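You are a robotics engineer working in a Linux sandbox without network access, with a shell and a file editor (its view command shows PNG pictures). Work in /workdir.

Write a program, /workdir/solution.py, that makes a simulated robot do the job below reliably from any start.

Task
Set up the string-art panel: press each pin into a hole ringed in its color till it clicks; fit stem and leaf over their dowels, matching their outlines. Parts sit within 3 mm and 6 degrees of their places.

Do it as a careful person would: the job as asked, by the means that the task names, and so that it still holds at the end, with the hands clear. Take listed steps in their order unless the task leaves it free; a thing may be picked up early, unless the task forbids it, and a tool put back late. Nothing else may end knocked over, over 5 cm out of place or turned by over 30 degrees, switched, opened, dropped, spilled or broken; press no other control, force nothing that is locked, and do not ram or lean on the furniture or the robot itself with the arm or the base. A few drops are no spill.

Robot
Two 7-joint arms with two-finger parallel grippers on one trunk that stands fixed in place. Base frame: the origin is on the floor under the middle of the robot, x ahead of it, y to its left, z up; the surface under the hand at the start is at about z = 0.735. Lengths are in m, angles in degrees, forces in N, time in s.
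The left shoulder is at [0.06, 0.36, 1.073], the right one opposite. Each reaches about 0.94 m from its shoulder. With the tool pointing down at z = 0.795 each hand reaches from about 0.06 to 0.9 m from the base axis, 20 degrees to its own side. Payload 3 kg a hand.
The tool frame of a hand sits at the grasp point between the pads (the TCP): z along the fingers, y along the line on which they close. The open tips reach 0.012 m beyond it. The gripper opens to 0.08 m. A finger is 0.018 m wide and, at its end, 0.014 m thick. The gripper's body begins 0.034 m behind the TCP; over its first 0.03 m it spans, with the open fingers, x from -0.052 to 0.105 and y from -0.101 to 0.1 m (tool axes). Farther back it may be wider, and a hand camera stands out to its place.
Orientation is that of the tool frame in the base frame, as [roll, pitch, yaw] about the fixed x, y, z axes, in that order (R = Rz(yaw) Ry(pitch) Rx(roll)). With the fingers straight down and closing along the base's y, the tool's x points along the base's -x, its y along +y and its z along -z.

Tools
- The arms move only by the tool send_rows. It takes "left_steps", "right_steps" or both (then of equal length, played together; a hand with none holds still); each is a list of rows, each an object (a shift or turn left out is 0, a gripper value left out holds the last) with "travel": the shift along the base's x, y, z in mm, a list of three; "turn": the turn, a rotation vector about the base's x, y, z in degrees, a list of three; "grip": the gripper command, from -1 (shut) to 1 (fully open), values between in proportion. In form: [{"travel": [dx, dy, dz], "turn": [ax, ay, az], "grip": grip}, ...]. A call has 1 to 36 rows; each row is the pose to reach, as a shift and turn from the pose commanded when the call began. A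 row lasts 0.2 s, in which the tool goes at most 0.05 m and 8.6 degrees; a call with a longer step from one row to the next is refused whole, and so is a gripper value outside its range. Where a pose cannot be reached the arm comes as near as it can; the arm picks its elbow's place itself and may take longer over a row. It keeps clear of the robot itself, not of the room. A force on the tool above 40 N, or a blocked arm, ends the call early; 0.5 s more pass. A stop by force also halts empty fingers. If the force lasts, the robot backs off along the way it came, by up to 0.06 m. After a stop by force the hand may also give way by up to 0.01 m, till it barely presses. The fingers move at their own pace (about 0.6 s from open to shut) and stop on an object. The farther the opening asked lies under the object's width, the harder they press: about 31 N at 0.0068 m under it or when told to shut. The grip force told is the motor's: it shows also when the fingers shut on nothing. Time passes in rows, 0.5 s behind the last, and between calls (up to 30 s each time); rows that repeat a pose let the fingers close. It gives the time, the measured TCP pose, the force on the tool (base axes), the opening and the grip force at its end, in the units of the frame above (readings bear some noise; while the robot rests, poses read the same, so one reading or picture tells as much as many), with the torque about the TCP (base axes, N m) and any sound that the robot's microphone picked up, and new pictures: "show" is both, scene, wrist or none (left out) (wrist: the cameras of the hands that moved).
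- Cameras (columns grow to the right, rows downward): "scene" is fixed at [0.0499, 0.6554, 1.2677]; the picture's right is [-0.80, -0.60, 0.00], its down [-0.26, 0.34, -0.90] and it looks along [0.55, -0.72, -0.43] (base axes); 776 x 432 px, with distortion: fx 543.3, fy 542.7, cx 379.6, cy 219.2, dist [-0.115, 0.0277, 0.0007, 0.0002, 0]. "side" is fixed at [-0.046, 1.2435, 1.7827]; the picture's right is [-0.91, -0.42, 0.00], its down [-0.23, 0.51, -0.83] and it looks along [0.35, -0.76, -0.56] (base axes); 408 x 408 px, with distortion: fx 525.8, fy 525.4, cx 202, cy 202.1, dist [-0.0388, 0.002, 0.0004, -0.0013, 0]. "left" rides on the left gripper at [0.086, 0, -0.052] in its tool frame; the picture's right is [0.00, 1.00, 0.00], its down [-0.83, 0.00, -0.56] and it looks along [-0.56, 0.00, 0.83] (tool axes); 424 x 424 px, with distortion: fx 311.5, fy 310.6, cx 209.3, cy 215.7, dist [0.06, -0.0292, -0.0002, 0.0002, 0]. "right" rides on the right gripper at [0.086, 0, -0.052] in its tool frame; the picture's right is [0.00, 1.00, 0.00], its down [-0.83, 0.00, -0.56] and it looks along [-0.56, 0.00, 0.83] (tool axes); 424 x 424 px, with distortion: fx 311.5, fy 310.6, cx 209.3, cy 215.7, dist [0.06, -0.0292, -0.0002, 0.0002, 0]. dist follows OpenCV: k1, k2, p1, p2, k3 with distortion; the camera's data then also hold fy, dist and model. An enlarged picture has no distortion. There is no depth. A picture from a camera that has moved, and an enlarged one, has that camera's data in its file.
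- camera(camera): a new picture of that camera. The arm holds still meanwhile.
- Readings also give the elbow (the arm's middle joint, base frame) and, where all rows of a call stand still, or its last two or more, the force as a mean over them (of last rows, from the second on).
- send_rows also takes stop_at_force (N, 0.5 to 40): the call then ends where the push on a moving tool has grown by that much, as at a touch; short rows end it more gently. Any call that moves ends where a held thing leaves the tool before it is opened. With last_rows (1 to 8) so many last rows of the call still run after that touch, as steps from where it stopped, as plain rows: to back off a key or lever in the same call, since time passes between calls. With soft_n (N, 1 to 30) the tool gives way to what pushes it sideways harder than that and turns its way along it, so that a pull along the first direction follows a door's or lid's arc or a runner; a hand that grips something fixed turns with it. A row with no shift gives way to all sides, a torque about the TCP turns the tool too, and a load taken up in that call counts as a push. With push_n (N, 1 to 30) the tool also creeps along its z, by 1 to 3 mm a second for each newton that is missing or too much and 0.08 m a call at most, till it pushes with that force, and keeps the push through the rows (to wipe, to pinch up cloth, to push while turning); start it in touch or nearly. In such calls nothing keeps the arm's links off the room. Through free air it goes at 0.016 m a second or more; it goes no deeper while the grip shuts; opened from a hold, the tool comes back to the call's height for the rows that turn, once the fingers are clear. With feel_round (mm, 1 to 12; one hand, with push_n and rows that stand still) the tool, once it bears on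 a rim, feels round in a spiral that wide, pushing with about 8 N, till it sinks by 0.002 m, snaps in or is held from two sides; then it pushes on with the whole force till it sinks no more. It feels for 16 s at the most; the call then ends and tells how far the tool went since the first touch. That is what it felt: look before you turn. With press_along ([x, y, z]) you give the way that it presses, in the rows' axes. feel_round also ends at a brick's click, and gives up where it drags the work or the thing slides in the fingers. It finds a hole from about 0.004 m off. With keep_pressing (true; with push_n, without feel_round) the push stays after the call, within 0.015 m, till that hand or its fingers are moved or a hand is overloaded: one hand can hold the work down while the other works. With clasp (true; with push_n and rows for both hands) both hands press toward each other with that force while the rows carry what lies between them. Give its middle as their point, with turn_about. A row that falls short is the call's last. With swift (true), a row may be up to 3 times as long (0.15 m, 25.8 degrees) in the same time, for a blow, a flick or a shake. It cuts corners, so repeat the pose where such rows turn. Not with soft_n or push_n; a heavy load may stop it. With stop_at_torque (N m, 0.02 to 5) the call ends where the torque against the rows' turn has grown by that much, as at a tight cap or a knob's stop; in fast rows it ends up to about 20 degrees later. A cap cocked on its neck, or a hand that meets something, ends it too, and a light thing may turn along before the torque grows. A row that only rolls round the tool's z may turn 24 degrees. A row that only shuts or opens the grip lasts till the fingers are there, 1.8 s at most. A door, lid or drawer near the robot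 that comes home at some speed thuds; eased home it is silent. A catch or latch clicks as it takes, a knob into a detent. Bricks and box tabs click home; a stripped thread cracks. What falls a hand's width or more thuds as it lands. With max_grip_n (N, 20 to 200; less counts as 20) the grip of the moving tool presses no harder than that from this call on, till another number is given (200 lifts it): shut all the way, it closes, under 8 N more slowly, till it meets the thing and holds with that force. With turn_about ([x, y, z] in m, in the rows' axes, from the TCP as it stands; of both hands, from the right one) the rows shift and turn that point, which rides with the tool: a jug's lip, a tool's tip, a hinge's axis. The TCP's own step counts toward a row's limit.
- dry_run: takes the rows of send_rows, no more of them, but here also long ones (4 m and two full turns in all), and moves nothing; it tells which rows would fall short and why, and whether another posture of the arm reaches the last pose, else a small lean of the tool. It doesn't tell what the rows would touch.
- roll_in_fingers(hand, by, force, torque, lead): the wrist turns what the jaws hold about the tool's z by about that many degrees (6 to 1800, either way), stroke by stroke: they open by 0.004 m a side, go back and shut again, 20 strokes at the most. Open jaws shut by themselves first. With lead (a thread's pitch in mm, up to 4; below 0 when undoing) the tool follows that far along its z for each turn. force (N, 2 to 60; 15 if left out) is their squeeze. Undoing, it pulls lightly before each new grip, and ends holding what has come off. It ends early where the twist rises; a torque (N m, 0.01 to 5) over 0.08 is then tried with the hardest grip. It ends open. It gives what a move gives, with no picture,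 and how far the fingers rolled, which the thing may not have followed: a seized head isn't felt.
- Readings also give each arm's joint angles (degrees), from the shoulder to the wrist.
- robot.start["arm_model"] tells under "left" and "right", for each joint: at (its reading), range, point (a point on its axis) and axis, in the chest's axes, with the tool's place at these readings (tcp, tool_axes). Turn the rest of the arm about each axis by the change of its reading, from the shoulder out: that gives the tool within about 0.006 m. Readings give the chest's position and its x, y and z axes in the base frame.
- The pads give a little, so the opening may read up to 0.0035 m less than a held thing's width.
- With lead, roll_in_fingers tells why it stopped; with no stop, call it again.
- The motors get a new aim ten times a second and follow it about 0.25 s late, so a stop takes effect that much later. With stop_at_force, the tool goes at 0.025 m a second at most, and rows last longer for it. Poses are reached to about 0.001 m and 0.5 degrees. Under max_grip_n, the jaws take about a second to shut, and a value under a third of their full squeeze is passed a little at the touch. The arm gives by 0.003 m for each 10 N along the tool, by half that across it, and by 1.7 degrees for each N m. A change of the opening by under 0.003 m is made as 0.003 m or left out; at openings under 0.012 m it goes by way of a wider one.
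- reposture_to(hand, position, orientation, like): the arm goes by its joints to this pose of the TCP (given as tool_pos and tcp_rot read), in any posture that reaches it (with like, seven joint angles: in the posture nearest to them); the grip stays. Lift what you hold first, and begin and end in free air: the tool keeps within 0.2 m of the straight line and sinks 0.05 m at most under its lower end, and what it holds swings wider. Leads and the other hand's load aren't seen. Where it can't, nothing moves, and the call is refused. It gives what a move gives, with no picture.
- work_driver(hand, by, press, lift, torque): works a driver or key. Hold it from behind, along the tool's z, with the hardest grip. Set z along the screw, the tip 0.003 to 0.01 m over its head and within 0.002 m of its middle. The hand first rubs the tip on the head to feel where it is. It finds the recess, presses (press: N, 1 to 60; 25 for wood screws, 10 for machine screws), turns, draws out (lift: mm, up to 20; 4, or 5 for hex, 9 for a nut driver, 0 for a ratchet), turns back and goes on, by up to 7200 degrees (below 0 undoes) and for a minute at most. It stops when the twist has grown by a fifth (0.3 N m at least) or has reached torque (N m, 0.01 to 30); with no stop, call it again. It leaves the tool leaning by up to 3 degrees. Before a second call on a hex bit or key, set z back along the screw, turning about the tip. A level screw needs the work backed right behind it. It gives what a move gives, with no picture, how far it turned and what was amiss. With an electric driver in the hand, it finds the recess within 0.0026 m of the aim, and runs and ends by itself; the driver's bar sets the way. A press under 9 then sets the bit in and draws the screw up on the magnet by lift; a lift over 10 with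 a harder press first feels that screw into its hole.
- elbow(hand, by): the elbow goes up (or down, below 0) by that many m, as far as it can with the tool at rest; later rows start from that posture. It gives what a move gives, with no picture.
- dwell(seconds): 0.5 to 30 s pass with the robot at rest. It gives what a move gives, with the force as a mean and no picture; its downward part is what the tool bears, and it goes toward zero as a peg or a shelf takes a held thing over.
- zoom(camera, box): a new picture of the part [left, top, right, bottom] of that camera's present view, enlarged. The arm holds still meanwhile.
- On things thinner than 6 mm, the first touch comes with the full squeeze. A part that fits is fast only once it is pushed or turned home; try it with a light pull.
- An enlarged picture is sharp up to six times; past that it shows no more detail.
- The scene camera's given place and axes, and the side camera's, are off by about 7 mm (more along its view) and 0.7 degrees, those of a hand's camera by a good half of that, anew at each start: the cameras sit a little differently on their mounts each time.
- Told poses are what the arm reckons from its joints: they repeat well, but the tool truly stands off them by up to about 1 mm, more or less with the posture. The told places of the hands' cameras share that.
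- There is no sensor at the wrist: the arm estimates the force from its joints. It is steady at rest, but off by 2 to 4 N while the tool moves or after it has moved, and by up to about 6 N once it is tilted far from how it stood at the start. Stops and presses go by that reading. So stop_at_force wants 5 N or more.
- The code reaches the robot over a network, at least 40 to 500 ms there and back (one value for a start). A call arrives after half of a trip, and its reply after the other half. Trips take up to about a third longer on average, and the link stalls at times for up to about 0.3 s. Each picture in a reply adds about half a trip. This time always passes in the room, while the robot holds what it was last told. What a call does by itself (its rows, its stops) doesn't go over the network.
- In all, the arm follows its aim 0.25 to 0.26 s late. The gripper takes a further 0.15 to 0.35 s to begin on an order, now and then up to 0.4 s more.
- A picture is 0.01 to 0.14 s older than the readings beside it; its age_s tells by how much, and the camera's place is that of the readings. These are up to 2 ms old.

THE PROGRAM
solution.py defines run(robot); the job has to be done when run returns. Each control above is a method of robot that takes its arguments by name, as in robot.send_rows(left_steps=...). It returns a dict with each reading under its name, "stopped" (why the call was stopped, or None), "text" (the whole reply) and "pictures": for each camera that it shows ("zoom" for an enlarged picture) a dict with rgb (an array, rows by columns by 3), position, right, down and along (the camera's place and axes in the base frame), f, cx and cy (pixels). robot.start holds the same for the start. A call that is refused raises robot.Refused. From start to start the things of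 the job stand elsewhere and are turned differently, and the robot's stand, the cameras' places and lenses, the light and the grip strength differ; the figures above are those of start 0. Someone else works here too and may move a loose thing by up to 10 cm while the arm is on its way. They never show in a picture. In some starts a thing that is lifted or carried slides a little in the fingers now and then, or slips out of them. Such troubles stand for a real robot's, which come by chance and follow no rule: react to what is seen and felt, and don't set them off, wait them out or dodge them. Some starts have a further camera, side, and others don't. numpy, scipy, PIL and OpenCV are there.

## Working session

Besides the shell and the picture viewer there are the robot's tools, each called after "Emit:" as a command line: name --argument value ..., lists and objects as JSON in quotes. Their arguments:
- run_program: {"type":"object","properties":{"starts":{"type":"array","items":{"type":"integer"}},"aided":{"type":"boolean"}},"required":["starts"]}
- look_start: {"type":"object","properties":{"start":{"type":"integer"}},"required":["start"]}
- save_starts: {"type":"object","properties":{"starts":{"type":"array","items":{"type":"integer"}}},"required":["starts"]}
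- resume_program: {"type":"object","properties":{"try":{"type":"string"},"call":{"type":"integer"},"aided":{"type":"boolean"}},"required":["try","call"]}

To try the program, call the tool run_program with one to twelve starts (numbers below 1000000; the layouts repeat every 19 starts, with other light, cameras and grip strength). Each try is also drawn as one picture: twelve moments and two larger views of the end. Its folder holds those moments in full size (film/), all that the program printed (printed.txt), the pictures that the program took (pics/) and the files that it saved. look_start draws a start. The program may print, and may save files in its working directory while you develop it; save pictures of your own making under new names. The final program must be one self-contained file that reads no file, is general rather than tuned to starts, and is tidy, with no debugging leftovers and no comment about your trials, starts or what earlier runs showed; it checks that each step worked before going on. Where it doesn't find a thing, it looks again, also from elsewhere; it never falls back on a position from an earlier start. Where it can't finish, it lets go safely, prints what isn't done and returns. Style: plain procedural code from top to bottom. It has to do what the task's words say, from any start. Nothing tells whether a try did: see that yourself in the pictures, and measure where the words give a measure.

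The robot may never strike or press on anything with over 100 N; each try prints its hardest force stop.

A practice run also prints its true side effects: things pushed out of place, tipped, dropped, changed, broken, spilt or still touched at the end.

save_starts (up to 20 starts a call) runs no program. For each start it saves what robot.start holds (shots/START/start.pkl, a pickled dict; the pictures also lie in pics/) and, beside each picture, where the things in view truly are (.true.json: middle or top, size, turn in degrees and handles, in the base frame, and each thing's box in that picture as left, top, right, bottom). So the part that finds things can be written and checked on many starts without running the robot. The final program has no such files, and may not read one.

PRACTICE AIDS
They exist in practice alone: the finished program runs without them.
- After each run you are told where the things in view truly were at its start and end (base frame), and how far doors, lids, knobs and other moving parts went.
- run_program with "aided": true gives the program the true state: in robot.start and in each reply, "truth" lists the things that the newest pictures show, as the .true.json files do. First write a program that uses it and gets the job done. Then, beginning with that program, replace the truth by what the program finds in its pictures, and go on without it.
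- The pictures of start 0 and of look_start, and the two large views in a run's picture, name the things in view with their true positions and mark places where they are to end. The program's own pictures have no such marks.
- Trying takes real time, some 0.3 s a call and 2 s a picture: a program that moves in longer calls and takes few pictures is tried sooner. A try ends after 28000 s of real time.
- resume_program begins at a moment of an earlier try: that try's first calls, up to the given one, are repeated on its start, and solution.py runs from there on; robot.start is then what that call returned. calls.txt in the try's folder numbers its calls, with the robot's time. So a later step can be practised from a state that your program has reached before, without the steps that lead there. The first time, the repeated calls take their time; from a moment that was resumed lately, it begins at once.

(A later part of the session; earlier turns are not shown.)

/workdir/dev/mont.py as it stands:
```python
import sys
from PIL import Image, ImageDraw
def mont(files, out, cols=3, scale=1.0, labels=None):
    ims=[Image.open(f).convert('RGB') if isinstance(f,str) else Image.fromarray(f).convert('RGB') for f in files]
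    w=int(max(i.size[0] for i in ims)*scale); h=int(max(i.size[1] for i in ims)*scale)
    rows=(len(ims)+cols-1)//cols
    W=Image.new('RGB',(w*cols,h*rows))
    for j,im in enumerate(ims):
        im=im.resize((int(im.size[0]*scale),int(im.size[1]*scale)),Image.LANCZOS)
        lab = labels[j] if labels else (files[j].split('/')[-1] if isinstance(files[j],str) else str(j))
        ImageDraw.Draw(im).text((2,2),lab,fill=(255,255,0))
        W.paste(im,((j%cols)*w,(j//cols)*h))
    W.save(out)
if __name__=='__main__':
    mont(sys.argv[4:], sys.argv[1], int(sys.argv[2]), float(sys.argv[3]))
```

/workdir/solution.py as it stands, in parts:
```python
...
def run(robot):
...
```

Emit:
run_program --starts '[10,11,12,13,14,15,16,17,18]' --aided true

```text
start 10: the program ran to its end; ended at 74 s after 68 calls; force stops 0; side effects: none; picture: runs/005_start10/film.png
truly, at the start (base frame, m): string-art panel middle [0.668, -0.14, 0.749], turned -90.0 degrees; stem cutout middle [0.73, -0.313, 0.741], turned -31.0 degrees; leaf cutout middle [0.644, -0.319, 0.741], turned 129.0 degrees; string pin middle [0.513, -0.162, 0.741], turned 154.0 degrees; string pin middle [0.573, -0.298, 0.741], turned -85.0 degrees; string pin middle [0.5, -0.066, 0.741], turned -131.0 degrees; string pin middle [0.485, 0.077, 0.741], turned -173.0 degrees; string pin middle [0.817, 0.044, 0.741], turned -140.0 degrees; string pin middle [0.529, 0.021, 0.741], turned -142.0 degrees; string pin middle [0.531, -0.213, 0.741], turned -56.0 degrees; string pin middle [0.675, -0.014, 0.741], turned -124.0 degrees; string pin middle [0.81, -0.16, 0.741], turned -123.0 degrees; string pin middle [0.803, -0.248, 0.741], turned -67.0 degrees; floss pack middle [0.653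, 0.152, 0.743], turned 7.0 degrees; nail tin middle [0.558, 0.15, 0.743], turned -6.0 degrees; pin holder middle [0.648, 0.04, 0.745], turned -90.0 degrees
truly, at the end (base frame, m): string-art panel middle [0.668, -0.14, 0.749], turned -90.0 degrees; stem cutout middle [0.73, -0.313, 0.741], turned -31.0 degrees; leaf cutout middle [0.644, -0.319, 0.741], turned 129.0 degrees; string pin middle [0.513, -0.162, 0.741], turned 154.0 degrees; string pin middle [0.573, -0.298, 0.741], turned -85.0 degrees; string pin middle [0.5, -0.066, 0.741], turned -131.0 degrees; string pin middle [0.485, 0.077, 0.741], turned -173.0 degrees; string pin middle [0.817, 0.044, 0.741], turned -140.0 degrees; string pin middle [0.529, 0.021, 0.741], turned -142.0 degrees; string pin middle [0.531, -0.213, 0.741], turned -56.0 degrees; string pin middle [0.675, -0.014, 0.741], turned -124.0 degrees; string pin middle [0.81, -0.16, 0.741], turned -123.0 degrees; string pin middle [0.803, -0.248, 0.741], turned -67.0 degrees; pin holder middle [0.648, 0.04, 0.745], turned -90.0 degrees; leaflet middle [0.959, -0.151, 0.868], turned -93.0 degrees; floss pack middle [0.653, 0.152, 0.743], turned 7.0 degrees
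truly, parts that move: kit box inner wall turns from 90 (shut) to 0 (open) degrees: -0 at the start, -0 to -0 on the way, -0 at the end; kit box wall top turns from 90 (shut) to 0 (open) degrees: -0 at the start, -0 to -0 on the way, -0 at the end; kit box left front ear turns from 90 (shut) to 0 (open) degrees: -0 at the start, -0 to -0 on the way, -0 at the end; kit box left side turns from 90 (shut) to 0 (open) degrees: -0 at the start, -0 to -0 on the way, -0 at the end

start 11: the program ran to its end; ended at 62 s after 68 calls; force stops 0; side effects: none; picture: runs/005_start11/film.png
truly, at the start (base frame, m): string-art panel middle [0.689, -0.127, 0.749], turned -99.0 degrees; stem cutout middle [0.711, -0.322, 0.741], turned -58.0 degrees; leaf cutout middle [0.775, -0.319, 0.741], turned -85.0 degrees; string pin middle [0.655, 0.142, 0.742], turned -75.0 degrees; string pin middle [0.534, -0.048, 0.741], turned -176.0 degrees; string pin middle [0.488, 0.014, 0.741], turned 143.0 degrees; string pin middle [0.625, 0.033, 0.741], turned 178.0 degrees; string pin middle [0.799, 0.03, 0.741], turned -175.0 degrees; string pin middle [0.486, 0.111, 0.741], turned 120.0 degrees; string pin middle [0.496, -0.109, 0.741], turned 82.0 degrees; string pin middle [0.83, 0.143, 0.741], turned 124.0 degrees; string pin middle [0.585, 0.157, 0.741], turned 133.0 degrees; string pin middle [0.801, 0.101, 0.741], turned 9.0 degrees; floss pack middle [0.653, 0.202, 0.743], turned 7.0 degrees; kit box inner wall middle [0.658, 0.281, 0.736], turned to -0.0 degrees (shut 90.0, open 0.0); nail tin middle [0.558, 0.2, 0.743], turned -6.0 degrees
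truly, at the end (base frame, m): string-art panel middle [0.689, -0.127, 0.749], turned -99.0 degrees; stem cutout middle [0.711, -0.322, 0.741], turned -58.0 degrees; leaf cutout middle [0.775, -0.319, 0.741], turned -85.0 degrees; string pin middle [0.655, 0.142, 0.742], turned -75.0 degrees; string pin middle [0.534, -0.048, 0.741], turned -176.0 degrees; string pin middle [0.488, 0.014, 0.741], turned 143.0 degrees; string pin middle [0.625, 0.033, 0.741], turned 178.0 degrees; string pin middle [0.799, 0.03, 0.741], turned -175.0 degrees; string pin middle [0.486, 0.111, 0.741], turned 120.0 degrees; string pin middle [0.496, -0.109, 0.741], turned 82.0 degrees; string pin middle [0.83, 0.143, 0.741], turned 124.0 degrees; string pin middle [0.585, 0.157, 0.741], turned 133.0 degrees; string pin middle [0.801, 0.101, 0.741], turned 9.0 degrees; pin holder middle [0.648, 0.09, 0.745], turned -90.0 degrees; leaflet middle [0.972, -0.041, 0.868], turned -90.0 degrees; floss pack middle [0.653, 0.202, 0.743], turned 7.0 degrees
truly, parts that move: kit box inner wall turns from 90 (shut) to 0 (open) degrees: -0 at the start, -0 to -0 on the way, -0 at the end; kit box left front ear turns from 90 (shut) to 0 (open) degrees: -0 at the start, -0 to -0 on the way, -0 at the end; kit box left side turns from 90 (shut) to 0 (open) degrees: -0 at the start, -0 to -0 on the way, -0 at the end

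start 12: the program ran to its end; ended at 74 s after 68 calls; force stops 0; side effects: none; picture: runs/005_start12/film.png
truly, at the start (base frame, m): string-art panel middle [0.567, -0.178, 0.749], turned -1.0 degrees; stem cutout middle [0.375, -0.404, 0.741], turned -177.0 degrees; leaf cutout middle [0.535, -0.376, 0.741], turned -22.0 degrees; string pin middle [0.331, -0.066, 0.741], turned -110.0 degrees; string pin middle [0.448, -0.334, 0.741], turned 145.0 degrees; string pin middle [0.425, -0.265, 0.741], turned -136.0 degrees; string pin middle [0.36, -0.214, 0.741], turned -88.0 degrees; string pin middle [0.346, -0.133, 0.741], turned 80.0 degrees; string pin middle [0.417, -0.143, 0.741], turned -72.0 degrees; string pin middle [0.389, -0.279, 0.741], turned 147.0 degrees; string pin middle [0.677, -0.019, 0.741], turned -29.0 degrees; string pin middle [0.364, 0.006, 0.741], turned -162.0 degrees; string pin middle [0.413, -0.075, 0.741], turned -140.0 degrees; pumpkin plaque middle [0.604, 0.101, 0.743], turned -10.0 degrees; pin holder middle [0.498, -0.01, 0.745], turned -90.0 degrees; floss pack middle [0.503, 0.102, 0.743], turned 7.0 degrees
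truly, at the end (base frame, m): string-art panel middle [0.567, -0.178, 0.749], turned -1.0 degrees; stem cutout middle [0.375, -0.404, 0.741], turned -177.0 degrees; leaf cutout middle [0.535, -0.376, 0.741], turned -22.0 degrees; string pin middle [0.331, -0.066, 0.741], turned -110.0 degrees; string pin middle [0.448, -0.334, 0.741], turned 145.0 degrees; string pin middle [0.425, -0.265, 0.741], turned -136.0 degrees; string pin middle [0.36, -0.214, 0.741], turned -88.0 degrees; string pin middle [0.346, -0.133, 0.741], turned 80.0 degrees; string pin middle [0.417, -0.143, 0.741], turned -72.0 degrees; string pin middle [0.389, -0.279, 0.741], turned 147.0 degrees; string pin middle [0.677, -0.019, 0.741], turned -29.0 degrees; string pin middle [0.364, 0.006, 0.741], turned -162.0 degrees; string pin middle [0.413, -0.075, 0.741], turned -140.0 degrees; pin holder middle [0.498, -0.01, 0.745], turned -90.0 degrees; leaflet middle [0.834, -0.219, 0.868], turned -84.0 degrees; floss pack middle [0.503, 0.102, 0.743], turned 7.0 degrees
truly, parts that move: kit box right front ear turns from 90 (shut) to 0 (open) degrees: -0 at the start, -0 to -0 on the way, -0 at the end; kit box inner wall turns from 90 (shut) to 0 (open) degrees: -0 at the start, -0 to -0 on the way, -0 at the end; kit box wall top turns from 90 (shut) to 0 (open) degrees: -0 at the start, -0 to -0 on the way, -0 at the end; kit box front wall turns from 90 (shut) to 0 (open) degrees: -0 at the start, -0 to -0 on the way, -0 at the end; kit box left side turns from 90 (shut) to 0 (open) degrees: -0 at the start, -0 to -0 on the way, -0 at the end; kit box right back ear turns from 90 (shut) to 0 (open) degrees: 0 at the start, 0 to 0 on the way, 0 at the end

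start 13: the program ran to its end; ended at 54 s after 68 calls; force stops 0; side effects: none; picture: runs/005_start13/film.png
truly, at the start (base frame, m): string-art panel middle [0.568, -0.14, 0.749], turned -90.0 degrees; stem cutout middle [0.442, -0.308, 0.741], turned 95.0 degrees; leaf cutout middle [0.506, -0.422, 0.741], turned -131.0 degrees; string pin middle [0.399, -0.12, 0.741], turned -67.0 degrees; string pin middle [0.561, -0.336, 0.741], turned 90.0 degrees; string pin middle [0.421, -0.04, 0.741], turned -113.0 degrees; string pin middle [0.68, 0.099, 0.741], turned 170.0 degrees; string pin middle [0.383, 0.068, 0.741], turned -79.0 degrees; string pin middle [0.618, -0.296, 0.741], turned -33.0 degrees; string pin middle [0.684, -0.008, 0.741], turned 53.0 degrees; string pin middle [0.422, -0.177, 0.741], turned -110.0 degrees; string pin middle [0.373, -0.02, 0.741], turned -139.0 degrees; string pin middle [0.387, 0.023, 0.741], turned -158.0 degrees; pumpkin plaque middle [0.654, 0.151, 0.743], turned -10.0 degrees; floss pack middle [0.553, 0.152, 0.743], turned 7.0 degrees; leaflet middle [0.866, -0.149, 0.868], turned -84.0 degrees
truly, at the end (base frame, m): string-art panel middle [0.568, -0.14, 0.749], turned -90.0 degrees; stem cutout middle [0.442, -0.308, 0.741], turned 95.0 degrees; leaf cutout middle [0.506, -0.422, 0.741], turned -131.0 degrees; string pin middle [0.399, -0.12, 0.741], turned -67.0 degrees; string pin middle [0.561, -0.336, 0.741], turned 90.0 degrees; string pin middle [0.421, -0.04, 0.741], turned -113.0 degrees; string pin middle [0.68, 0.099, 0.741], turned 170.0 degrees; string pin middle [0.383, 0.068, 0.741], turned -79.0 degrees; string pin middle [0.618, -0.296, 0.741], turned -33.0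 degrees; string pin middle [0.684, -0.008, 0.741], turned 53.0 degrees; string pin middle [0.422, -0.177, 0.741], turned -110.0 degrees; string pin middle [0.373, -0.02, 0.741], turned -139.0 degrees; string pin middle [0.387, 0.023, 0.741], turned -158.0 degrees; pin holder middle [0.548, 0.04, 0.745], turned -90.0 degrees; leaflet middle [0.866, -0.149, 0.868], turned -84.0 degrees; floss pack middle [0.553, 0.152, 0.743], turned 7.0 degrees
truly, parts that move: kit box right front ear turns from 90 (shut) to 0 (open) degrees: -0 at the start, -0 to -0 on the way, -0 at the end; kit box left front ear turns from 90 (shut) to 0 (open) degrees: -0 at the start, -0 to -0 on the way, -0 at the end; kit box left side turns from 90 (shut) to 0 (open) degrees: -0 at the start, -0 to -0 on the way, -0 at the end

start 14: the program ran to its end; ended at 61 s after 68 calls; force stops 0; side effects: none; picture: runs/005_start14/film.png
truly, at the start (base frame, m): string-art panel middle [0.668, -0.09, 0.749], turned -90.0 degrees; stem cutout middle [0.758, -0.275, 0.741], turned 101.0 degrees; leaf cutout middle [0.799, -0.372, 0.741], turned -108.0 degrees; string pin middle [0.53, 0.018, 0.741], turned 63.0 degrees; string pin middle [0.617, 0.154, 0.741], turned -81.0 degrees; string pin middle [0.705, 0.149, 0.742], turned -18.0 degrees; string pin middle [0.54, 0.09, 0.741], turned 133.0 degrees; string pin middle [0.826, 0.024, 0.741], turned 17.0 degrees; string pin middle [0.811, -0.192, 0.741], turned 22.0 degrees; string pin middle [0.817, -0.026, 0.741], turned -15.0 degrees; string pin middle [0.551, -0.237, 0.741], turned 139.0 degrees; string pin middle [0.499, 0.08, 0.741], turned -105.0 degrees; string pin middle [0.506, -0.074, 0.741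], turned -65.0 degrees; nail tin middle [0.558, 0.2, 0.743], turned -6.0 degrees; pin holder middle [0.648, 0.09, 0.745], turned -90.0 degrees; floss pack middle [0.653, 0.202, 0.743], turned 7.0 degrees
truly, at the end (base frame, m): string-art panel middle [0.668, -0.09, 0.749], turned -90.0 degrees; stem cutout middle [0.758, -0.275, 0.741], turned 101.0 degrees; leaf cutout middle [0.799, -0.372, 0.741], turned -108.0 degrees; string pin middle [0.53, 0.018, 0.741], turned 63.0 degrees; string pin middle [0.617, 0.154, 0.741], turned -81.0 degrees; string pin middle [0.705, 0.149, 0.742], turned -18.0 degrees; string pin middle [0.54, 0.09, 0.741], turned 133.0 degrees; string pin middle [0.826, 0.024, 0.741], turned 17.0 degrees; string pin middle [0.811, -0.192, 0.741], turned 22.0 degrees; string pin middle [0.817, -0.026, 0.741], turned -15.0 degrees; string pin middle [0.551, -0.237, 0.741], turned 139.0 degrees; string pin middle [0.499, 0.08, 0.741], turned -105.0 degrees; string pin middle [0.506, -0.074, 0.741], turned -65.0 degrees; pin holder middle [0.648, 0.09, 0.745], turned -90.0 degrees; leaflet middle [0.979, -0.115, 0.868], turned -94.0 degrees; floss pack middle [0.653, 0.202, 0.743], turned 7.0 degrees
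truly, parts that move: kit box left front ear turns from 90 (shut) to 0 (open) degrees: -0 at the start, -0 to -0 on the way, -0 at the end; kit box front wall turns from 90 (shut) to 0 (open) degrees: -0 at the start, -0 to -0 on the way, -0 at the end

start 15: the program ran to its end; ended at 80 s after 68 calls; force stops 0; side effects: none; picture: runs/005_start15/film.png
truly, at the start (base frame, m): string-art panel middle [0.454, -0.106, 0.749], turned -87.0 degrees; stem cutout middle [0.487, -0.324, 0.741], turned 119.0 degrees; leaf cutout middle [0.636, -0.241, 0.741], turned 3.0 degrees; string pin middle [0.65, 0.072, 0.741], turned 57.0 degrees; string pin middle [0.621, 0.143, 0.741], turned 126.0 degrees; string pin middle [0.623, -0.02, 0.741], turned -90.0 degrees; string pin middle [0.353, 0.04, 0.741], turned -135.0 degrees; string pin middle [0.653, 0.116, 0.741], turned -93.0 degrees; string pin middle [0.576, 0.113, 0.759], turned 161.0 degrees; string pin middle [0.679, 0.161, 0.741], turned -176.0 degrees; string pin middle [0.645, -0.11, 0.741], turned -12.0 degrees; string pin middle [0.666, -0.159, 0.741], turned -35.0 degrees; string pin middle [0.484, 0.156, 0.741], turned -124.0 degrees; leaflet middle [0.826, -0.101, 0.868], turned -83.0 degrees; kit box inner wall middle [0.508, 0.281, 0.736], turned to -0.0 degrees (shut 90.0, open 0.0); floss pack middle [0.503, 0.202, 0.743], turned 7.0 degrees
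truly, at the end (base frame, m): string-art panel middle [0.454, -0.106, 0.749], turned -87.0 degrees; stem cutout middle [0.487, -0.324, 0.741], turned 119.0 degrees; leaf cutout middle [0.636, -0.241, 0.741], turned 3.0 degrees; string pin middle [0.65, 0.072, 0.741], turned 57.0 degrees; string pin middle [0.621, 0.143, 0.741], turned 126.0 degrees; string pin middle [0.623, -0.02, 0.741], turned -90.0 degrees; string pin middle [0.353, 0.04, 0.741], turned -135.0 degrees; string pin middle [0.653, 0.116, 0.741], turned -93.0 degrees; string pin middle [0.576, 0.113, 0.759], turned 161.0 degrees; string pin middle [0.679, 0.161, 0.741], turned -176.0 degrees; string pin middle [0.645, -0.11, 0.741], turned -12.0 degrees; string pin middle [0.666, -0.159, 0.741], turned -35.0 degrees; string pin middle [0.484, 0.156, 0.741], turned -124.0 degrees; pin holder middle [0.497, 0.088, 0.745], turned -90.0 degrees; nail tin middle [0.408, 0.2, 0.743], turned -6.0 degrees; floss pack middle [0.503, 0.202, 0.743], turned 7.0 degrees
truly, parts that move: kit box inner wall turns from 90 (shut) to 0 (open) degrees: -0 at the start, -0 to -0 on the way, -0 at the end; kit box wall top turns from 90 (shut) to 0 (open) degrees: -0 at the start, -0 to -0 on the way, -0 at the end; kit box right front ear turns from 90 (shut) to 0 (open) degrees: -0 at the start, -0 to -0 on the way, -0 at the end; kit box left front ear turns from 90 (shut) to 0 (open) degrees: -0 at the start, -0 to -0 on the way, -0 at the end; kit box front wall turns from 90 (shut) to 0 (open) degrees: -0 at the start, -0 to -0 on the way, -0 at the end

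start 16: the program ran to its end; ended at 61 s after 68 calls; force stops 0; side effects: none; picture: runs/005_start16/film.png
truly, at the start (base frame, m): string-art panel middle [0.568, -0.09, 0.749], turned -90.0 degrees; stem cutout middle [0.492, -0.256, 0.741], turned 119.0 degrees; leaf cutout middle [0.467, -0.346, 0.741], turned -105.0 degrees; string pin middle [0.587, 0.146, 0.741], turned -65.0 degrees; string pin middle [0.39, -0.215, 0.741], turned -51.0 degrees; string pin middle [0.387, -0.005, 0.741], turned 158.0 degrees; string pin middle [0.422, -0.074, 0.741], turned -51.0 degrees; string pin middle [0.726, -0.092, 0.741], turned 175.0 degrees; string pin middle [0.396, -0.136, 0.741], turned 169.0 degrees; string pin middle [0.735, -0.158, 0.741], turned 101.0 degrees; string pin middle [0.694, 0.072, 0.741], turned -76.0 degrees; string pin middle [0.617, -0.324, 0.741], turned -64.0 degrees; string pin middle [0.411, 0.109, 0.741], turned -154.0 degrees; nail tin middle [0.458, 0.2, 0.743], turned -6.0 degrees; floss pack middle [0.553, 0.202, 0.743], turned 7.0 degrees; kit box inner wall middle [0.558, 0.281, 0.736], turned to -0.0 degrees (shut 90.0, open 0.0)
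truly, at the end (base frame, m): string-art panel middle [0.568, -0.09, 0.749], turned -90.0 degrees; stem cutout middle [0.492, -0.256, 0.741], turned 119.0 degrees; leaf cutout middle [0.467, -0.346, 0.741], turned -105.0 degrees; string pin middle [0.587, 0.146, 0.741], turned -65.0 degrees; string pin middle [0.39, -0.215, 0.741], turned -51.0 degrees; string pin middle [0.387, -0.005, 0.741], turned 158.0 degrees; string pin middle [0.422, -0.074, 0.741], turned -51.0 degrees; string pin middle [0.726, -0.092, 0.741], turned 175.0 degrees; string pin middle [0.396, -0.136, 0.741], turned 169.0 degrees; string pin middle [0.735, -0.158, 0.741], turned 101.0 degrees; string pin middle [0.694, 0.072, 0.741], turned -76.0 degrees; string pin middle [0.617, -0.324, 0.741], turned -64.0 degrees; string pin middle [0.411, 0.109, 0.741], turned -154.0 degrees; pin holder middle [0.548, 0.09, 0.745], turned -90.0 degrees; floss pack middle [0.553, 0.202, 0.743], turned 7.0 degrees; nail tin middle [0.458, 0.2, 0.743], turned -6.0 degrees
truly, parts that move: kit box inner wall turns from 90 (shut) to 0 (open) degrees: -0 at the start, -0 to -0 on the way, -0 at the end; kit box left side turns from 90 (shut) to 0 (open) degrees: -0 at the start, -0 to -0 on the way, -0 at the end; kit box left front ear turns from 90 (shut) to 0 (open) degrees: -0 at the start, -0 to -0 on the way, -0 at the end

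start 17: the program ran to its end; ended at 72 s after 68 calls; force stops 0; side effects: none; picture: runs/005_start17/film.png
truly, at the start (base frame, m): string-art panel middle [0.668, -0.09, 0.749], turned -90.0 degrees; stem cutout middle [0.586, -0.395, 0.741], turned -1.0 degrees; leaf cutout middle [0.753, -0.275, 0.741], turned 178.0 degrees; string pin middle [0.514, -0.016, 0.741], turned 123.0 degrees; string pin middle [0.82, 0.048, 0.741], turned -7.0 degrees; string pin middle [0.641, -0.245, 0.741], turned 31.0 degrees; string pin middle [0.652, 0.033, 0.741], turned -55.0 degrees; string pin middle [0.493, -0.206, 0.741], turned 126.0 degrees; string pin middle [0.5, 0.07, 0.741], turned -92.0 degrees; string pin middle [0.809, -0.024, 0.741], turned -141.0 degrees; string pin middle [0.779, 0.134, 0.741], turned -118.0 degrees; string pin middle [0.556, -0.233, 0.741], turned -160.0 degrees; string pin middle [0.512, 0.024, 0.741], turned -67.0 degrees; nail tin middle [0.558, 0.2, 0.743], turned -6.0 degrees; floss pack middle [0.653, 0.202, 0.743], turned 7.0 degrees; kit box inner wall middle [0.658, 0.281, 0.736], turned to -0.0 degrees (shut 90.0, open 0.0)
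truly, at the end (base frame, m): string-art panel middle [0.668, -0.09, 0.749], turned -90.0 degrees; stem cutout middle [0.586, -0.395, 0.741], turned -1.0 degrees; leaf cutout middle [0.753, -0.275, 0.741], turned 178.0 degrees; string pin middle [0.514, -0.016, 0.741], turned 123.0 degrees; string pin middle [0.82, 0.048, 0.741], turned -7.0 degrees; string pin middle [0.641, -0.245, 0.741], turned 31.0 degrees; string pin middle [0.652, 0.033, 0.741], turned -55.0 degrees; string pin middle [0.493, -0.206, 0.741], turned 126.0 degrees; string pin middle [0.5, 0.07, 0.741], turned -92.0 degrees; string pin middle [0.809, -0.024, 0.741], turned -141.0 degrees; string pin middle [0.779, 0.134, 0.741], turned -118.0 degrees; string pin middle [0.556, -0.233, 0.741], turned -160.0 degrees; string pin middle [0.512, 0.024, 0.741], turned -67.0 degrees; pin holder middle [0.648, 0.09, 0.745], turned -90.0 degrees; leaflet middle [0.97, -0.081, 0.868], turned -84.0 degrees; floss pack middle [0.653, 0.202, 0.743], turned 7.0 degrees
truly, parts that move: kit box inner wall turns from 90 (shut) to 0 (open) degrees: -0 at the start, -0 to -0 on the way, -0 at the end; kit box left front ear turns from 90 (shut) to 0 (open) degrees: -0 at the start, -0 to -0 on the way, -0 at the end; kit box left side turns from 90 (shut) to 0 (open) degrees: -0 at the start, -0 to -0 on the way, -0 at the end

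start 18: the program ran to its end; ended at 49 s after 68 calls; force stops 0; side effects: none; picture: runs/005_start18/film.png
truly, at the start (base frame, m): string-art panel middle [0.677, -0.174, 0.749], turned -93.0 degrees; stem cutout middle [0.494, -0.254, 0.741], turned 23.0 degrees; leaf cutout middle [0.687, -0.416, 0.741], turned -2.0 degrees; string pin middle [0.5, -0.01, 0.741], turned -125.0 degrees; string pin middle [0.76, 0.007, 0.741], turned -58.0 degrees; string pin middle [0.535, 0.104, 0.741], turned -5.0 degrees; string pin middle [0.501, 0.048, 0.741], turned -175.0 degrees; string pin middle [0.681, 0.105, 0.741], turned -3.0 degrees; string pin middle [0.814, 0.03, 0.741], turned 166.0 degrees; string pin middle [0.82, 0.099, 0.741], turned 119.0 degrees; string pin middle [0.786, 0.088, 0.741], turned 109.0 degrees; string pin middle [0.814, -0.021, 0.741], turned -107.0 degrees; string pin middle [0.518, -0.101, 0.741], turned 150.0 degrees; nail tin middle [0.558, 0.15, 0.743], turned -6.0 degrees; floss pack middle [0.653, 0.152, 0.743], turned 7.0 degrees; kit box inner wall middle [0.658, 0.231, 0.736], turned to -0.0 degrees (shut 90.0, open 0.0)
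truly, at the end (base frame, m): string-art panel middle [0.677, -0.174, 0.749], turned -93.0 degrees; stem cutout middle [0.494, -0.254, 0.741], turned 23.0 degrees; leaf cutout middle [0.687, -0.416, 0.741], turned -2.0 degrees; string pin middle [0.5, -0.01, 0.741], turned -125.0 degrees; string pin middle [0.76, 0.007, 0.741], turned -58.0 degrees; string pin middle [0.535, 0.104, 0.741], turned -5.0 degrees; string pin middle [0.501, 0.048, 0.741], turned -175.0 degrees; string pin middle [0.681, 0.105, 0.741], turned -3.0 degrees; string pin middle [0.814, 0.03, 0.741], turned 166.0 degrees; string pin middle [0.82, 0.099, 0.741], turned 119.0 degrees; string pin middle [0.786, 0.088, 0.741], turned 109.0 degrees; string pin middle [0.814, -0.021, 0.741], turned -107.0 degrees; string pin middle [0.518, -0.101, 0.741], turned 150.0 degrees; pin holder middle [0.648, 0.04, 0.745], turned -90.0 degrees; leaflet middle [0.961, -0.08, 0.868], turned -89.0 degrees; floss pack middle [0.653, 0.152, 0.743], turned 7.0 degrees
truly, parts that move: kit box inner wall turns from 90 (shut) to 0 (open) degrees: -0 at the start, -0 to -0 on the way, -0 at the end; kit box left front ear turns from 90 (shut) to 0 (open) degrees: -0 at the start, -0 to -0 on the way, -0 at the end; kit box wall top turns from 90 (shut) to 0 (open) degrees: -0 at the start, -0 to -0 on the way, -0 at the end; kit box left side turns from 90 (shut) to 0 (open) degrees: -0 at the start, -0 to -0 on the way, -0 at the end
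```

```bash
mkdir -p /workdir/src && cd /workdir/src && cat > a_head.py <<'EOF'
"""Set up the string-art panel: ten pins into their ringed holes, then stem and leaf.

Pins lie on their sides, so the right hand picks each one up by the head, lets the left
hand hold it by the shank, takes the head again from behind and presses it in.
Lengths are in metres; the angles of poses are in radians, those of hands in degrees.
"""
import cv2
import numpy as np
from scipy import ndimage
from scipy.optimize import least_squares
from scipy.spatial.transform import Rotation

MM = 0.001
UP = np.array([0.0, 0.0, 1.0])

# The hand, in tool axes.
EYE = np.array([0.086, 0.0, -0.052])
GAZE = np.array([-0.562, 0.0, 0.827])
FINGER_TIP = 12 * MM

# The panel, in its own axes: y runs from the pumpkin to the stem.
PANEL_HALF = 105 * MM
PANEL_THICK = 18 * MM
RING_RADIUS = 8 * MM
HOLES = np.array([[76 * np.cos(a), 56 * np.sin(a) - 28, 0] for a in np.radians(np.arange(10) * 36)]) * MM

# What has been measured so far in this run.
world = {}


EOF
cat > b_geom.py <<'EOF'
# ---------------------------------------------------------------- geometry

def turn(axis, degrees):
    return Rotation.from_euler(axis, degrees, degrees=True).as_matrix()


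def unit(vector):
    vector = np.asarray(vector, float)
    return vector / (np.linalg.norm(vector, axis=-1, keepdims=True) + 1e-12)


def heading(angle):
    return np.array([np.cos(angle), np.sin(angle), 0.0])


def placed(points, pose):
    """Points of a level thing whose pose is [x, y, z, yaw]."""
    return np.asarray(points) @ turn("z", np.degrees(pose[3])).T + pose[:3]


def hand_axes(yaw=0.0, pitch=0.0, roll=0.0):
    """Tool axes with the fingers down; pitch raises the camera's side."""
    return turn("z", yaw) @ np.diag([-1.0, 1.0, -1.0]) @ turn("x", roll) @ turn("y", pitch)


def box_points(low, high, step):
    """Points on the faces of a box."""
    ticks = [np.linspace(a, b, int(np.ceil((b - a) / step)) + 1) for a, b in zip(low, high)]
    points = np.stack(np.meshgrid(*ticks, indexing="ij"), -1).reshape(-1, 3)
    return points[(np.isclose(points, low) | np.isclose(points, high)).any(1)]


# ---------------------------------------------------------------- pictures

def make_view(hand, picture, opening):
    told = np.column_stack([picture["right"], picture["down"], picture["along"]])
    view = {"hand": hand, "rgb": picture["rgb"].astype(np.float32), "f": picture["f"], "opening": opening,
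            "centre": np.array([picture["cx"], picture["cy"]]),
            "told": (np.array(picture["position"]), Rotation.from_matrix(told).as_matrix())}
    return corrected(view, world["mount_error"][hand])


def corrected(view, error):
    """The view with its camera moved from the told place by error (a shift and a turn)."""
    eye, axes = view["told"]
    return dict(view, eye=eye + axes @ error[:3], axes=axes @ Rotation.from_rotvec(error[3:6]).as_matrix())


def in_tool(view):
    """The same view with its camera given in tool axes."""
    return corrected(dict(view, told=world["mount"][view["hand"]]), world["mount_error"][view["hand"]])


def project(view, points):
    local = (points - view["eye"]) @ view["axes"]
    return local[..., :2] / np.maximum(local[..., 2:], 1e-3) * view["f"] + view["centre"]


def unhidden(view):
    """Mask of the pixels that the fingers leave free."""
    mask = np.ones(view["rgb"].shape[:2], np.uint8)
    half = view["opening"] / 2
    for low, high in (([-14, -4, -8], [14, 19, 16]), ([-15, -2, -34], [15, 31, -6])):
        corners = box_points(low, high, 100) * MM + [0, half, 0]
        for side in (1, -1):
            pixels = project(in_tool(view), corners * [1, side, 1])
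            cv2.fillConvexPoly(mask, cv2.convexHull(np.clip(pixels, -9000, 9000).astype(np.int32)), 0)
    return mask


def make_grid(low, high, z, cell):
    """Level grid of points; its first index runs along x."""
    xs, ys = (np.arange(a, b + cell / 2, cell) for a, b in zip(low[:2], high[:2]))
    x, y = np.meshgrid(xs, ys, indexing="ij")
    return np.stack([x, y, np.full_like(x, z)], -1)


def sampled(image, pixels):
    pixels = pixels.astype(np.float32)
    return cv2.remap(image, pixels[..., 0], pixels[..., 1], cv2.INTER_LINEAR)


def overhead(views, grid, layer):
    """A layer of the views laid out on the grid, each cell from the steepest view of it."""
    best = np.zeros(grid.shape[:2])
    result = np.zeros(grid.shape[:2] + views[0][layer].shape[2:], np.float32)
    for view in views:
        pixels = project(view, grid)
        steep = unit(view["eye"] - grid)[..., 2] * (sampled(unhidden(view).astype(np.float32), pixels) > 0.99)
        better = steep > best
        result[better] = sampled(view[layer], pixels)[better]
        best = np.maximum(best, steep)
    return result, best > 0


def turned_stencils(paint, reach, cell, angles):
    """paint(x, y) sampled on a square grid, once for each turn of the thing."""
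    ticks = np.arange(-round(reach / cell), round(reach / cell) + 1) * cell
    x, y = np.meshgrid(ticks, ticks, indexing="ij")
    for angle in angles:
        c, s = np.cos(angle), np.sin(angle)
        yield angle, np.asarray(paint(x * c + y * s, y * c - x * s), np.float32)


EOF
cat > c_panel.py <<'EOF'
# ---------------------------------------------------------------- the panel

def paint_panel(x, y):
    bright = (np.abs(x) < PANEL_HALF) & (np.abs(y) < PANEL_HALF)
    bright &= np.hypot((np.abs(x) - 38 * MM) / 50, (y + 28 * MM) / 65) > MM
    bright &= np.hypot(x / 45, (y + 28 * MM) / 68) > MM
    for hole in HOLES:
        bright |= np.hypot(x - hole[0], y - hole[1]) < RING_RADIUS
    return bright


def search_panel(views, low, high, cell, angles):
    """Rough pose of the panel's face within an area, or None."""
    grid = make_grid(low, high, world["table"] + PANEL_THICK, cell)
    red = overhead(views, grid, "rgb")[0][..., 0].copy()
    best, pose = 0.5, None
    for angle, stencil in turned_stencils(paint_panel, 0.118, cell, angles):
        score = cv2.matchTemplate(red, stencil, cv2.TM_CCOEFF_NORMED)
        if score.max() > best:
            i, j = np.array(np.unravel_index(score.argmax(), score.shape)) + len(stencil) // 2
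            best, pose = score.max(), np.append(grid[i, j], angle)
    return pose


def find_ring(view, guess, slack):
    """Pixel of the middle of the printed ring near a point, and the ring's colour; or None."""
    cell = 0.25 * MM
    reach = 10 * MM
    grid = make_grid(guess - reach - slack, guess + reach + slack, guess[2], cell)
    stencil = next(turned_stencils(lambda x, y: (np.hypot(x, y) > 3.4 * MM) & (np.hypot(x, y) < RING_RADIUS),
                                   reach, cell, [0]))[1]
    red = sampled(view["rgb"][..., 0], project(view, grid))
    score = cv2.matchTemplate(red, stencil, cv2.TM_CCOEFF_NORMED)
    if score.max() < 0.5:
        return None
    middle = grid[tuple(np.array(np.unravel_index(score.argmax(), score.shape)) + len(stencil) // 2)]
    rays = np.array([heading(a) for a in np.radians(np.arange(0, 360, 6))])
    radii = np.arange(6.0, 10.6, 0.1) * MM
    if sampled(unhidden(view).astype(np.float32), project(view, middle + rays[None] * reach)).min() < 0.99:
        return None
    for _ in range(2):
        strip = sampled(view["rgb"], project(view, middle + rays[:, None] * radii[:, None]))
        slope = np.linalg.norm(ndimage.gaussian_filter1d(strip, 4, axis=1, order=1, mode="nearest"), axis=2)
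        weight = np.maximum(slope - 0.6 * slope.max(1, keepdims=True), 1e-9)
        edge = weight @ radii / weight.sum(1)
        clear = slope.max(1) > 0.6 * np.median(slope.max(1))
        design = np.column_stack([rays[clear, :2], np.ones(clear.sum())])
        fit = least_squares(lambda q: design @ q - edge[clear] / MM, [0, 0, 8], loss="cauchy", f_scale=0.1)
        middle = middle + np.append(fit.x[:2], 0) * MM
    if (np.abs(fit.fun) < 0.3).sum() < 0.6 * len(rays) or abs(fit.x[2] - 8.2) > 0.8:
        return None
    return project(view, middle), np.median(strip[:, :5].reshape(-1, 3), 0)


def find_rings(view, pose, slack):
    found = {k: find_ring(view, hole, slack) for k, hole in enumerate(placed(HOLES, pose))}
    return {k: ring for k, ring in found.items() if ring}


def solve_mount(views, pose):
    """Where a hand's camera truly sits and where the panel lies, from several views of its rings."""
    sightings = []
    for view in views:
        rough = search_panel([view], pose[:2] - 0.15, pose[:2] + 0.15, 2 * MM, pose[3] + np.radians([-3, 0, 3]))
        rings = find_rings(view, pose if rough is None else rough, 10 * MM)
        if len(rings) >= 5:
            sightings.append((view, list(rings), np.array([ring[0] for ring in rings.values()])))
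    if len(sightings) < 3:
        return None
    start = np.concatenate([np.zeros(6), pose])
    spread = np.array([0.005, 0.005, 0.01, 0.01, 0.01, 0.01, 1, 1, 0.001, 1])

    def misses(q):
        parts = [(project(corrected(view, q[:6]), placed(HOLES[ks], q[6:])) - pixels).ravel()
                 for view, ks, pixels in sightings]
        return np.concatenate(parts + [0.5 * (q - start) / spread])

    fit = least_squares(misses, start, loss="soft_l1", f_scale=0.4, x_scale=0.002)
    if np.median(np.abs(fit.fun)) > 0.4 or np.percentile(np.abs(fit.fun), 90) > 1.5:
        return None
    return fit.x[:6], fit.x[6:]


EOF
cd /workdir/dev && cat > off.py <<'EOF'
# offline harness: loads src parts into one namespace + survey logs
import glob, pickle, time, os, sys
for _f in sorted(glob.glob('/workdir/src/*.py')): exec(compile(open(_f).read(), _f, 'exec'))
from mont import mont
np.set_printoptions(precision=4, suppress=True, linewidth=200)
def load(p): return {e['name']:e for e in pickle.load(open(p,'rb'))}
def survey_log(s): return load(f'/workdir/runs/00{4 if s<10 else 5}_start{s}/log.pkl')
def truth(L):
    d={}
    for e in L.values():
        for t in e['reply'].get('truth',[]): d[(t['name'],tuple(t['centre']))]=t
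    return list(d.values())
def reset(L):
    world.clear(); world.update(table=0.735, mount_error={h:np.zeros(6) for h in ('left','right')}, mount={})
    for h in ('left','right'):
        e=L[f'cal_{h}_0']; t=np.array(e['read'][h+'_tool_pos']); R=turn('xyz',e['read'][h+'_tcp_rot'])
        v=make_view(h,e['pic'],0.08); world['mount'][h]=(R.T@(v['eye']-t), R.T@v['axes'])
def V(L,name):
    h=name.split('_')[1]; return make_view(h,L[name]['pic'],L[name]['read'][h+'_width'])
def SV(L,suffix=('',)): return [V(L,f'sv_{h}_{k}{x}') for h in ('left','right') for k in range(4) for x in suffix]
def setup(s):
    L=survey_log(s); reset(L); c=pickle.load(open(f'/workdir/dev/cal{s}.pkl','rb'))
    world['mount_error']=c['err']; world['panel']=c['pose']; return L
EOF
cat > t4.py <<'EOF'
from off import *
for s in range(19):
    L=survey_log(s); reset(L); t=time.time()
    pose=search_panel(SV(L),[0.2,-0.55],[0.95,0.35],4*MM,np.radians(np.arange(0,360,4)))
    out={}; 
    for h in ('right','left'):
        r=solve_mount([V(L,f'cal_{h}_{k}') for k in range(4)],pose); out[h]=r
    T=[t for t in truth(L) if t['name']=='string-art panel'][0]
    f=lambda p:np.append((p[:3]-T['centre']-[0,0,0.004])*1000,(np.degrees(p[3])-T['yaw']+180)%360-180).round(1)
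    print(s,f(pose),*[('None' if out[h] is None else f'{f(out[h][1])} {(out[h][0][:3]*1000).round(1)} {np.degrees(out[h][0][3:]).round(1)}') for h in out],'%.1fs'%(time.time()-t))
    pickle.dump(dict(err={h:(out[h][0] if out[h] else np.zeros(6)) for h in out},pose=out['right'][1]),open(f'cal{s}.pkl','wb'))
EOF
python3 t4.py
cat > t5.py <<'EOF'
from off import *
ims=[]
for s in map(int,sys.argv[1:]):
    L=setup(s); x=[t for t in truth(L) if t['name']=='pin holder'][0]['centre']
    g=make_grid([x[0]-0.26,x[1]-0.55],[x[0]+0.32,x[1]+0.27],0.741,MM)
    im,_=overhead(SV(L),g,'rgb'); ims.append(im[::-1,::-1].astype(np.uint8))
mont(ims,'/tmp/a.png',2,1,sys.argv[1:])
EOF
python3 t5.py 4 9 10 11 14 17
```

```text
0 [4. 0. 0. 2.] [ 0.1 -0.2  0.1  0.2] [-3.1 -3.1  3. ] [ 0.4  0.1 -0.3] [ 0.1 -0.2 -0.5 -0.3] [ 3.4  3.2 11.1] [ 0.3 -0.   0.4] 0.8s
1 [-1. -5.  0.  1.] [ 0.5 -0.   0.7  0.3] [ 3.5 -0.3 -3.8] [-0.2  0.7  0.2] [ 0.3  0.  -0.2  0.2] [3.3 0.  3.5] [ 0.3 -0.1 -0.1] 0.7s
2 [ 2. -2.  0. -2.] [-0.4 -0.2 -0.2 -0.2] [ 2.  -0.7 -5.2] [ 0.3 -0.2 -0.1] [-0.1 -0.2  0.  -0.2] [2.9 1.  2.3] [-0.  -0.  -0.2] 0.7s
3 [-2.  6.  0.  1.] [ 0.1  0.3 -0.3  0.7] [-6.3 -1.   1.7] [-0.1  0.2 -0.3] [ 0.4  0.3 -0.4  0. ] [ 0.2 -0.7  4.2] [-0.7  0.1 -0.2] 0.8s
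4 [-4. -4.  0.  2.] [-0.7 -1.1 -0.5 -0.5] [ 4.4 -1.1 -9.1] [ 0.  -0.2  0. ] [-0.8 -0.9 -0.   0. ] [ 4.2  3.6 -1.2] [-0.7 -0.1  0.1] 0.7s
5 [-2.  1.  0. -2.] [-0.2  0.5  0.2 -0.1] [-0.5  2.9 -3.2] [-0.2 -0.2  0. ] [-0.1  0.4  0.3  0.4] [ 4.9 -1.1  1.7] [ 0.2  0.3 -0.4] 0.8s
6 [ 4. -2.  0.  1.] [ 0.4  0.   1.2 -0.1] [ 1.6 -0.4 -6.6] [0.2 0.4 0.3] [-0.  -0.4 -0.3  0.4] [-0.7  0.4 -6.9] [-0.1  0.3  0.6] 0.7s
7 [ 0.  0.  0. -2.] [-0.1 -0.5  0.3 -0.2] [-0.1  1.4 -5.4] [0.  0.1 0.2] [ 0.4 -0.1  0.1 -0.2] [-1.   0.2 -4. ] [-0.1 -0.   0.2] 0.7s
8 [0. 0. 0. 2.] [-0.1 -0.6 -0.4  0.2] [-1.1 -1.8  4.7] [-0.2  0.3 -0.2] [-0.4 -1.  -0.4  0. ] [-0.3 -1.8 -2.6] [-0.3 -0.5  0. ] 0.7s
9 [-4.  0.  0.  2.] [-0.1  0.8 -0.1  0.1] [-0.2  1.2 -1.9] [ 0.   0.3 -0. ] [0.1 0.3 0.3 0.2] [0.9 4.5 7.6] [-0.   0.4 -0.2] 0.7s
10 [ 0. -2.  0. -2.] [0.6 0.5 0.1 0.2] [ 0.9  1.9 -3.1] [-0.1 -0.  -0.2] [ 0.8  0.4  0.7 -0. ] [ 3.9 -2.4 -1.2] [ 0.3  0.1 -0.1] 0.7s
11 [-5.  1.  0. -1.] [-0.7  0.3  0.3 -0.1] [-2.3  0.8  8. ] [-0.6  0.4 -0.2] [-0.2  0.7  0.4 -0.5] [-2.7 -1.9 -5.3] [ 0.1 -0.2  0.1] 0.8s
12 [5. 4. 0. 1.] [ 0.6 -0.3  0.9  0.4] [-3.5 -6.4 -3.5] [-0.1 -0.2  0.2] [-0.  -0.2  0.2  0.3] [1.2 0.6 4.7] [-0.   0.6 -0.2] 0.8s
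13 [ 4. -2.  0.  2.] [-0.1  0.  -0.6  0.2] [ 0.1 -5.8  2.2] [-0.1  0.4 -0.2] [-0.1 -0.3 -0.2 -0.1] [-1.  -1.3 -5.1] [-0.2  0.3  0. ] 0.8s
14 [0. 0. 0. 2.] [ 0.4 -1.   0.1  0. ] [ 0.4 -0.3 12.3] [ 0.1 -0.2  0.1] [ 0.5  0.3 -0.3  0.5] [-1.7  0.9  2.6] [-0.3  0.2  0. ] 0.8s
15 [ 2.  0.  0. -1.] [-0.3  0.3  0.1  0.3] [ 2.9 -1.5  6.7] [ 0.3 -0.1 -0. ] [ 0.7  0.8 -0.1  0.3] [-2.6 -3.4  9.7] [ 0.2  0.4 -0.3] 0.8s
16 [0. 0. 0. 2.] [ 0.3 -0.9  0.7 -0.1] [-2.  -1.8 -2.8] [ 0.2 -0.2  0.2] [ 0.3  0.1 -0.   0.2] [-0.1 -1.8  2.6] [-0.7 -0.  -0.1] 0.7s
17 [0. 0. 0. 2.] [0.3 0.4 0.1 0.2] [ 1.3 -1.1 -0.8] [-0.2  0.4  0.1] [-0.   0.1  0.3  0.1] [-1.3  5.1 -0. ] [-0.  -0.1  0.3] 0.7s
18 [-1.  0.  0.  1.] [-0.5 -0.4  0.1  0.1] [ 0.7 -0.7 -6.7] [-0.4  0.  -0.1] [ 0.1 -0.2  0.1  0.4] [1.8 1.9 6.6] [ 0.2 -0.   0.1] 0.7s
```

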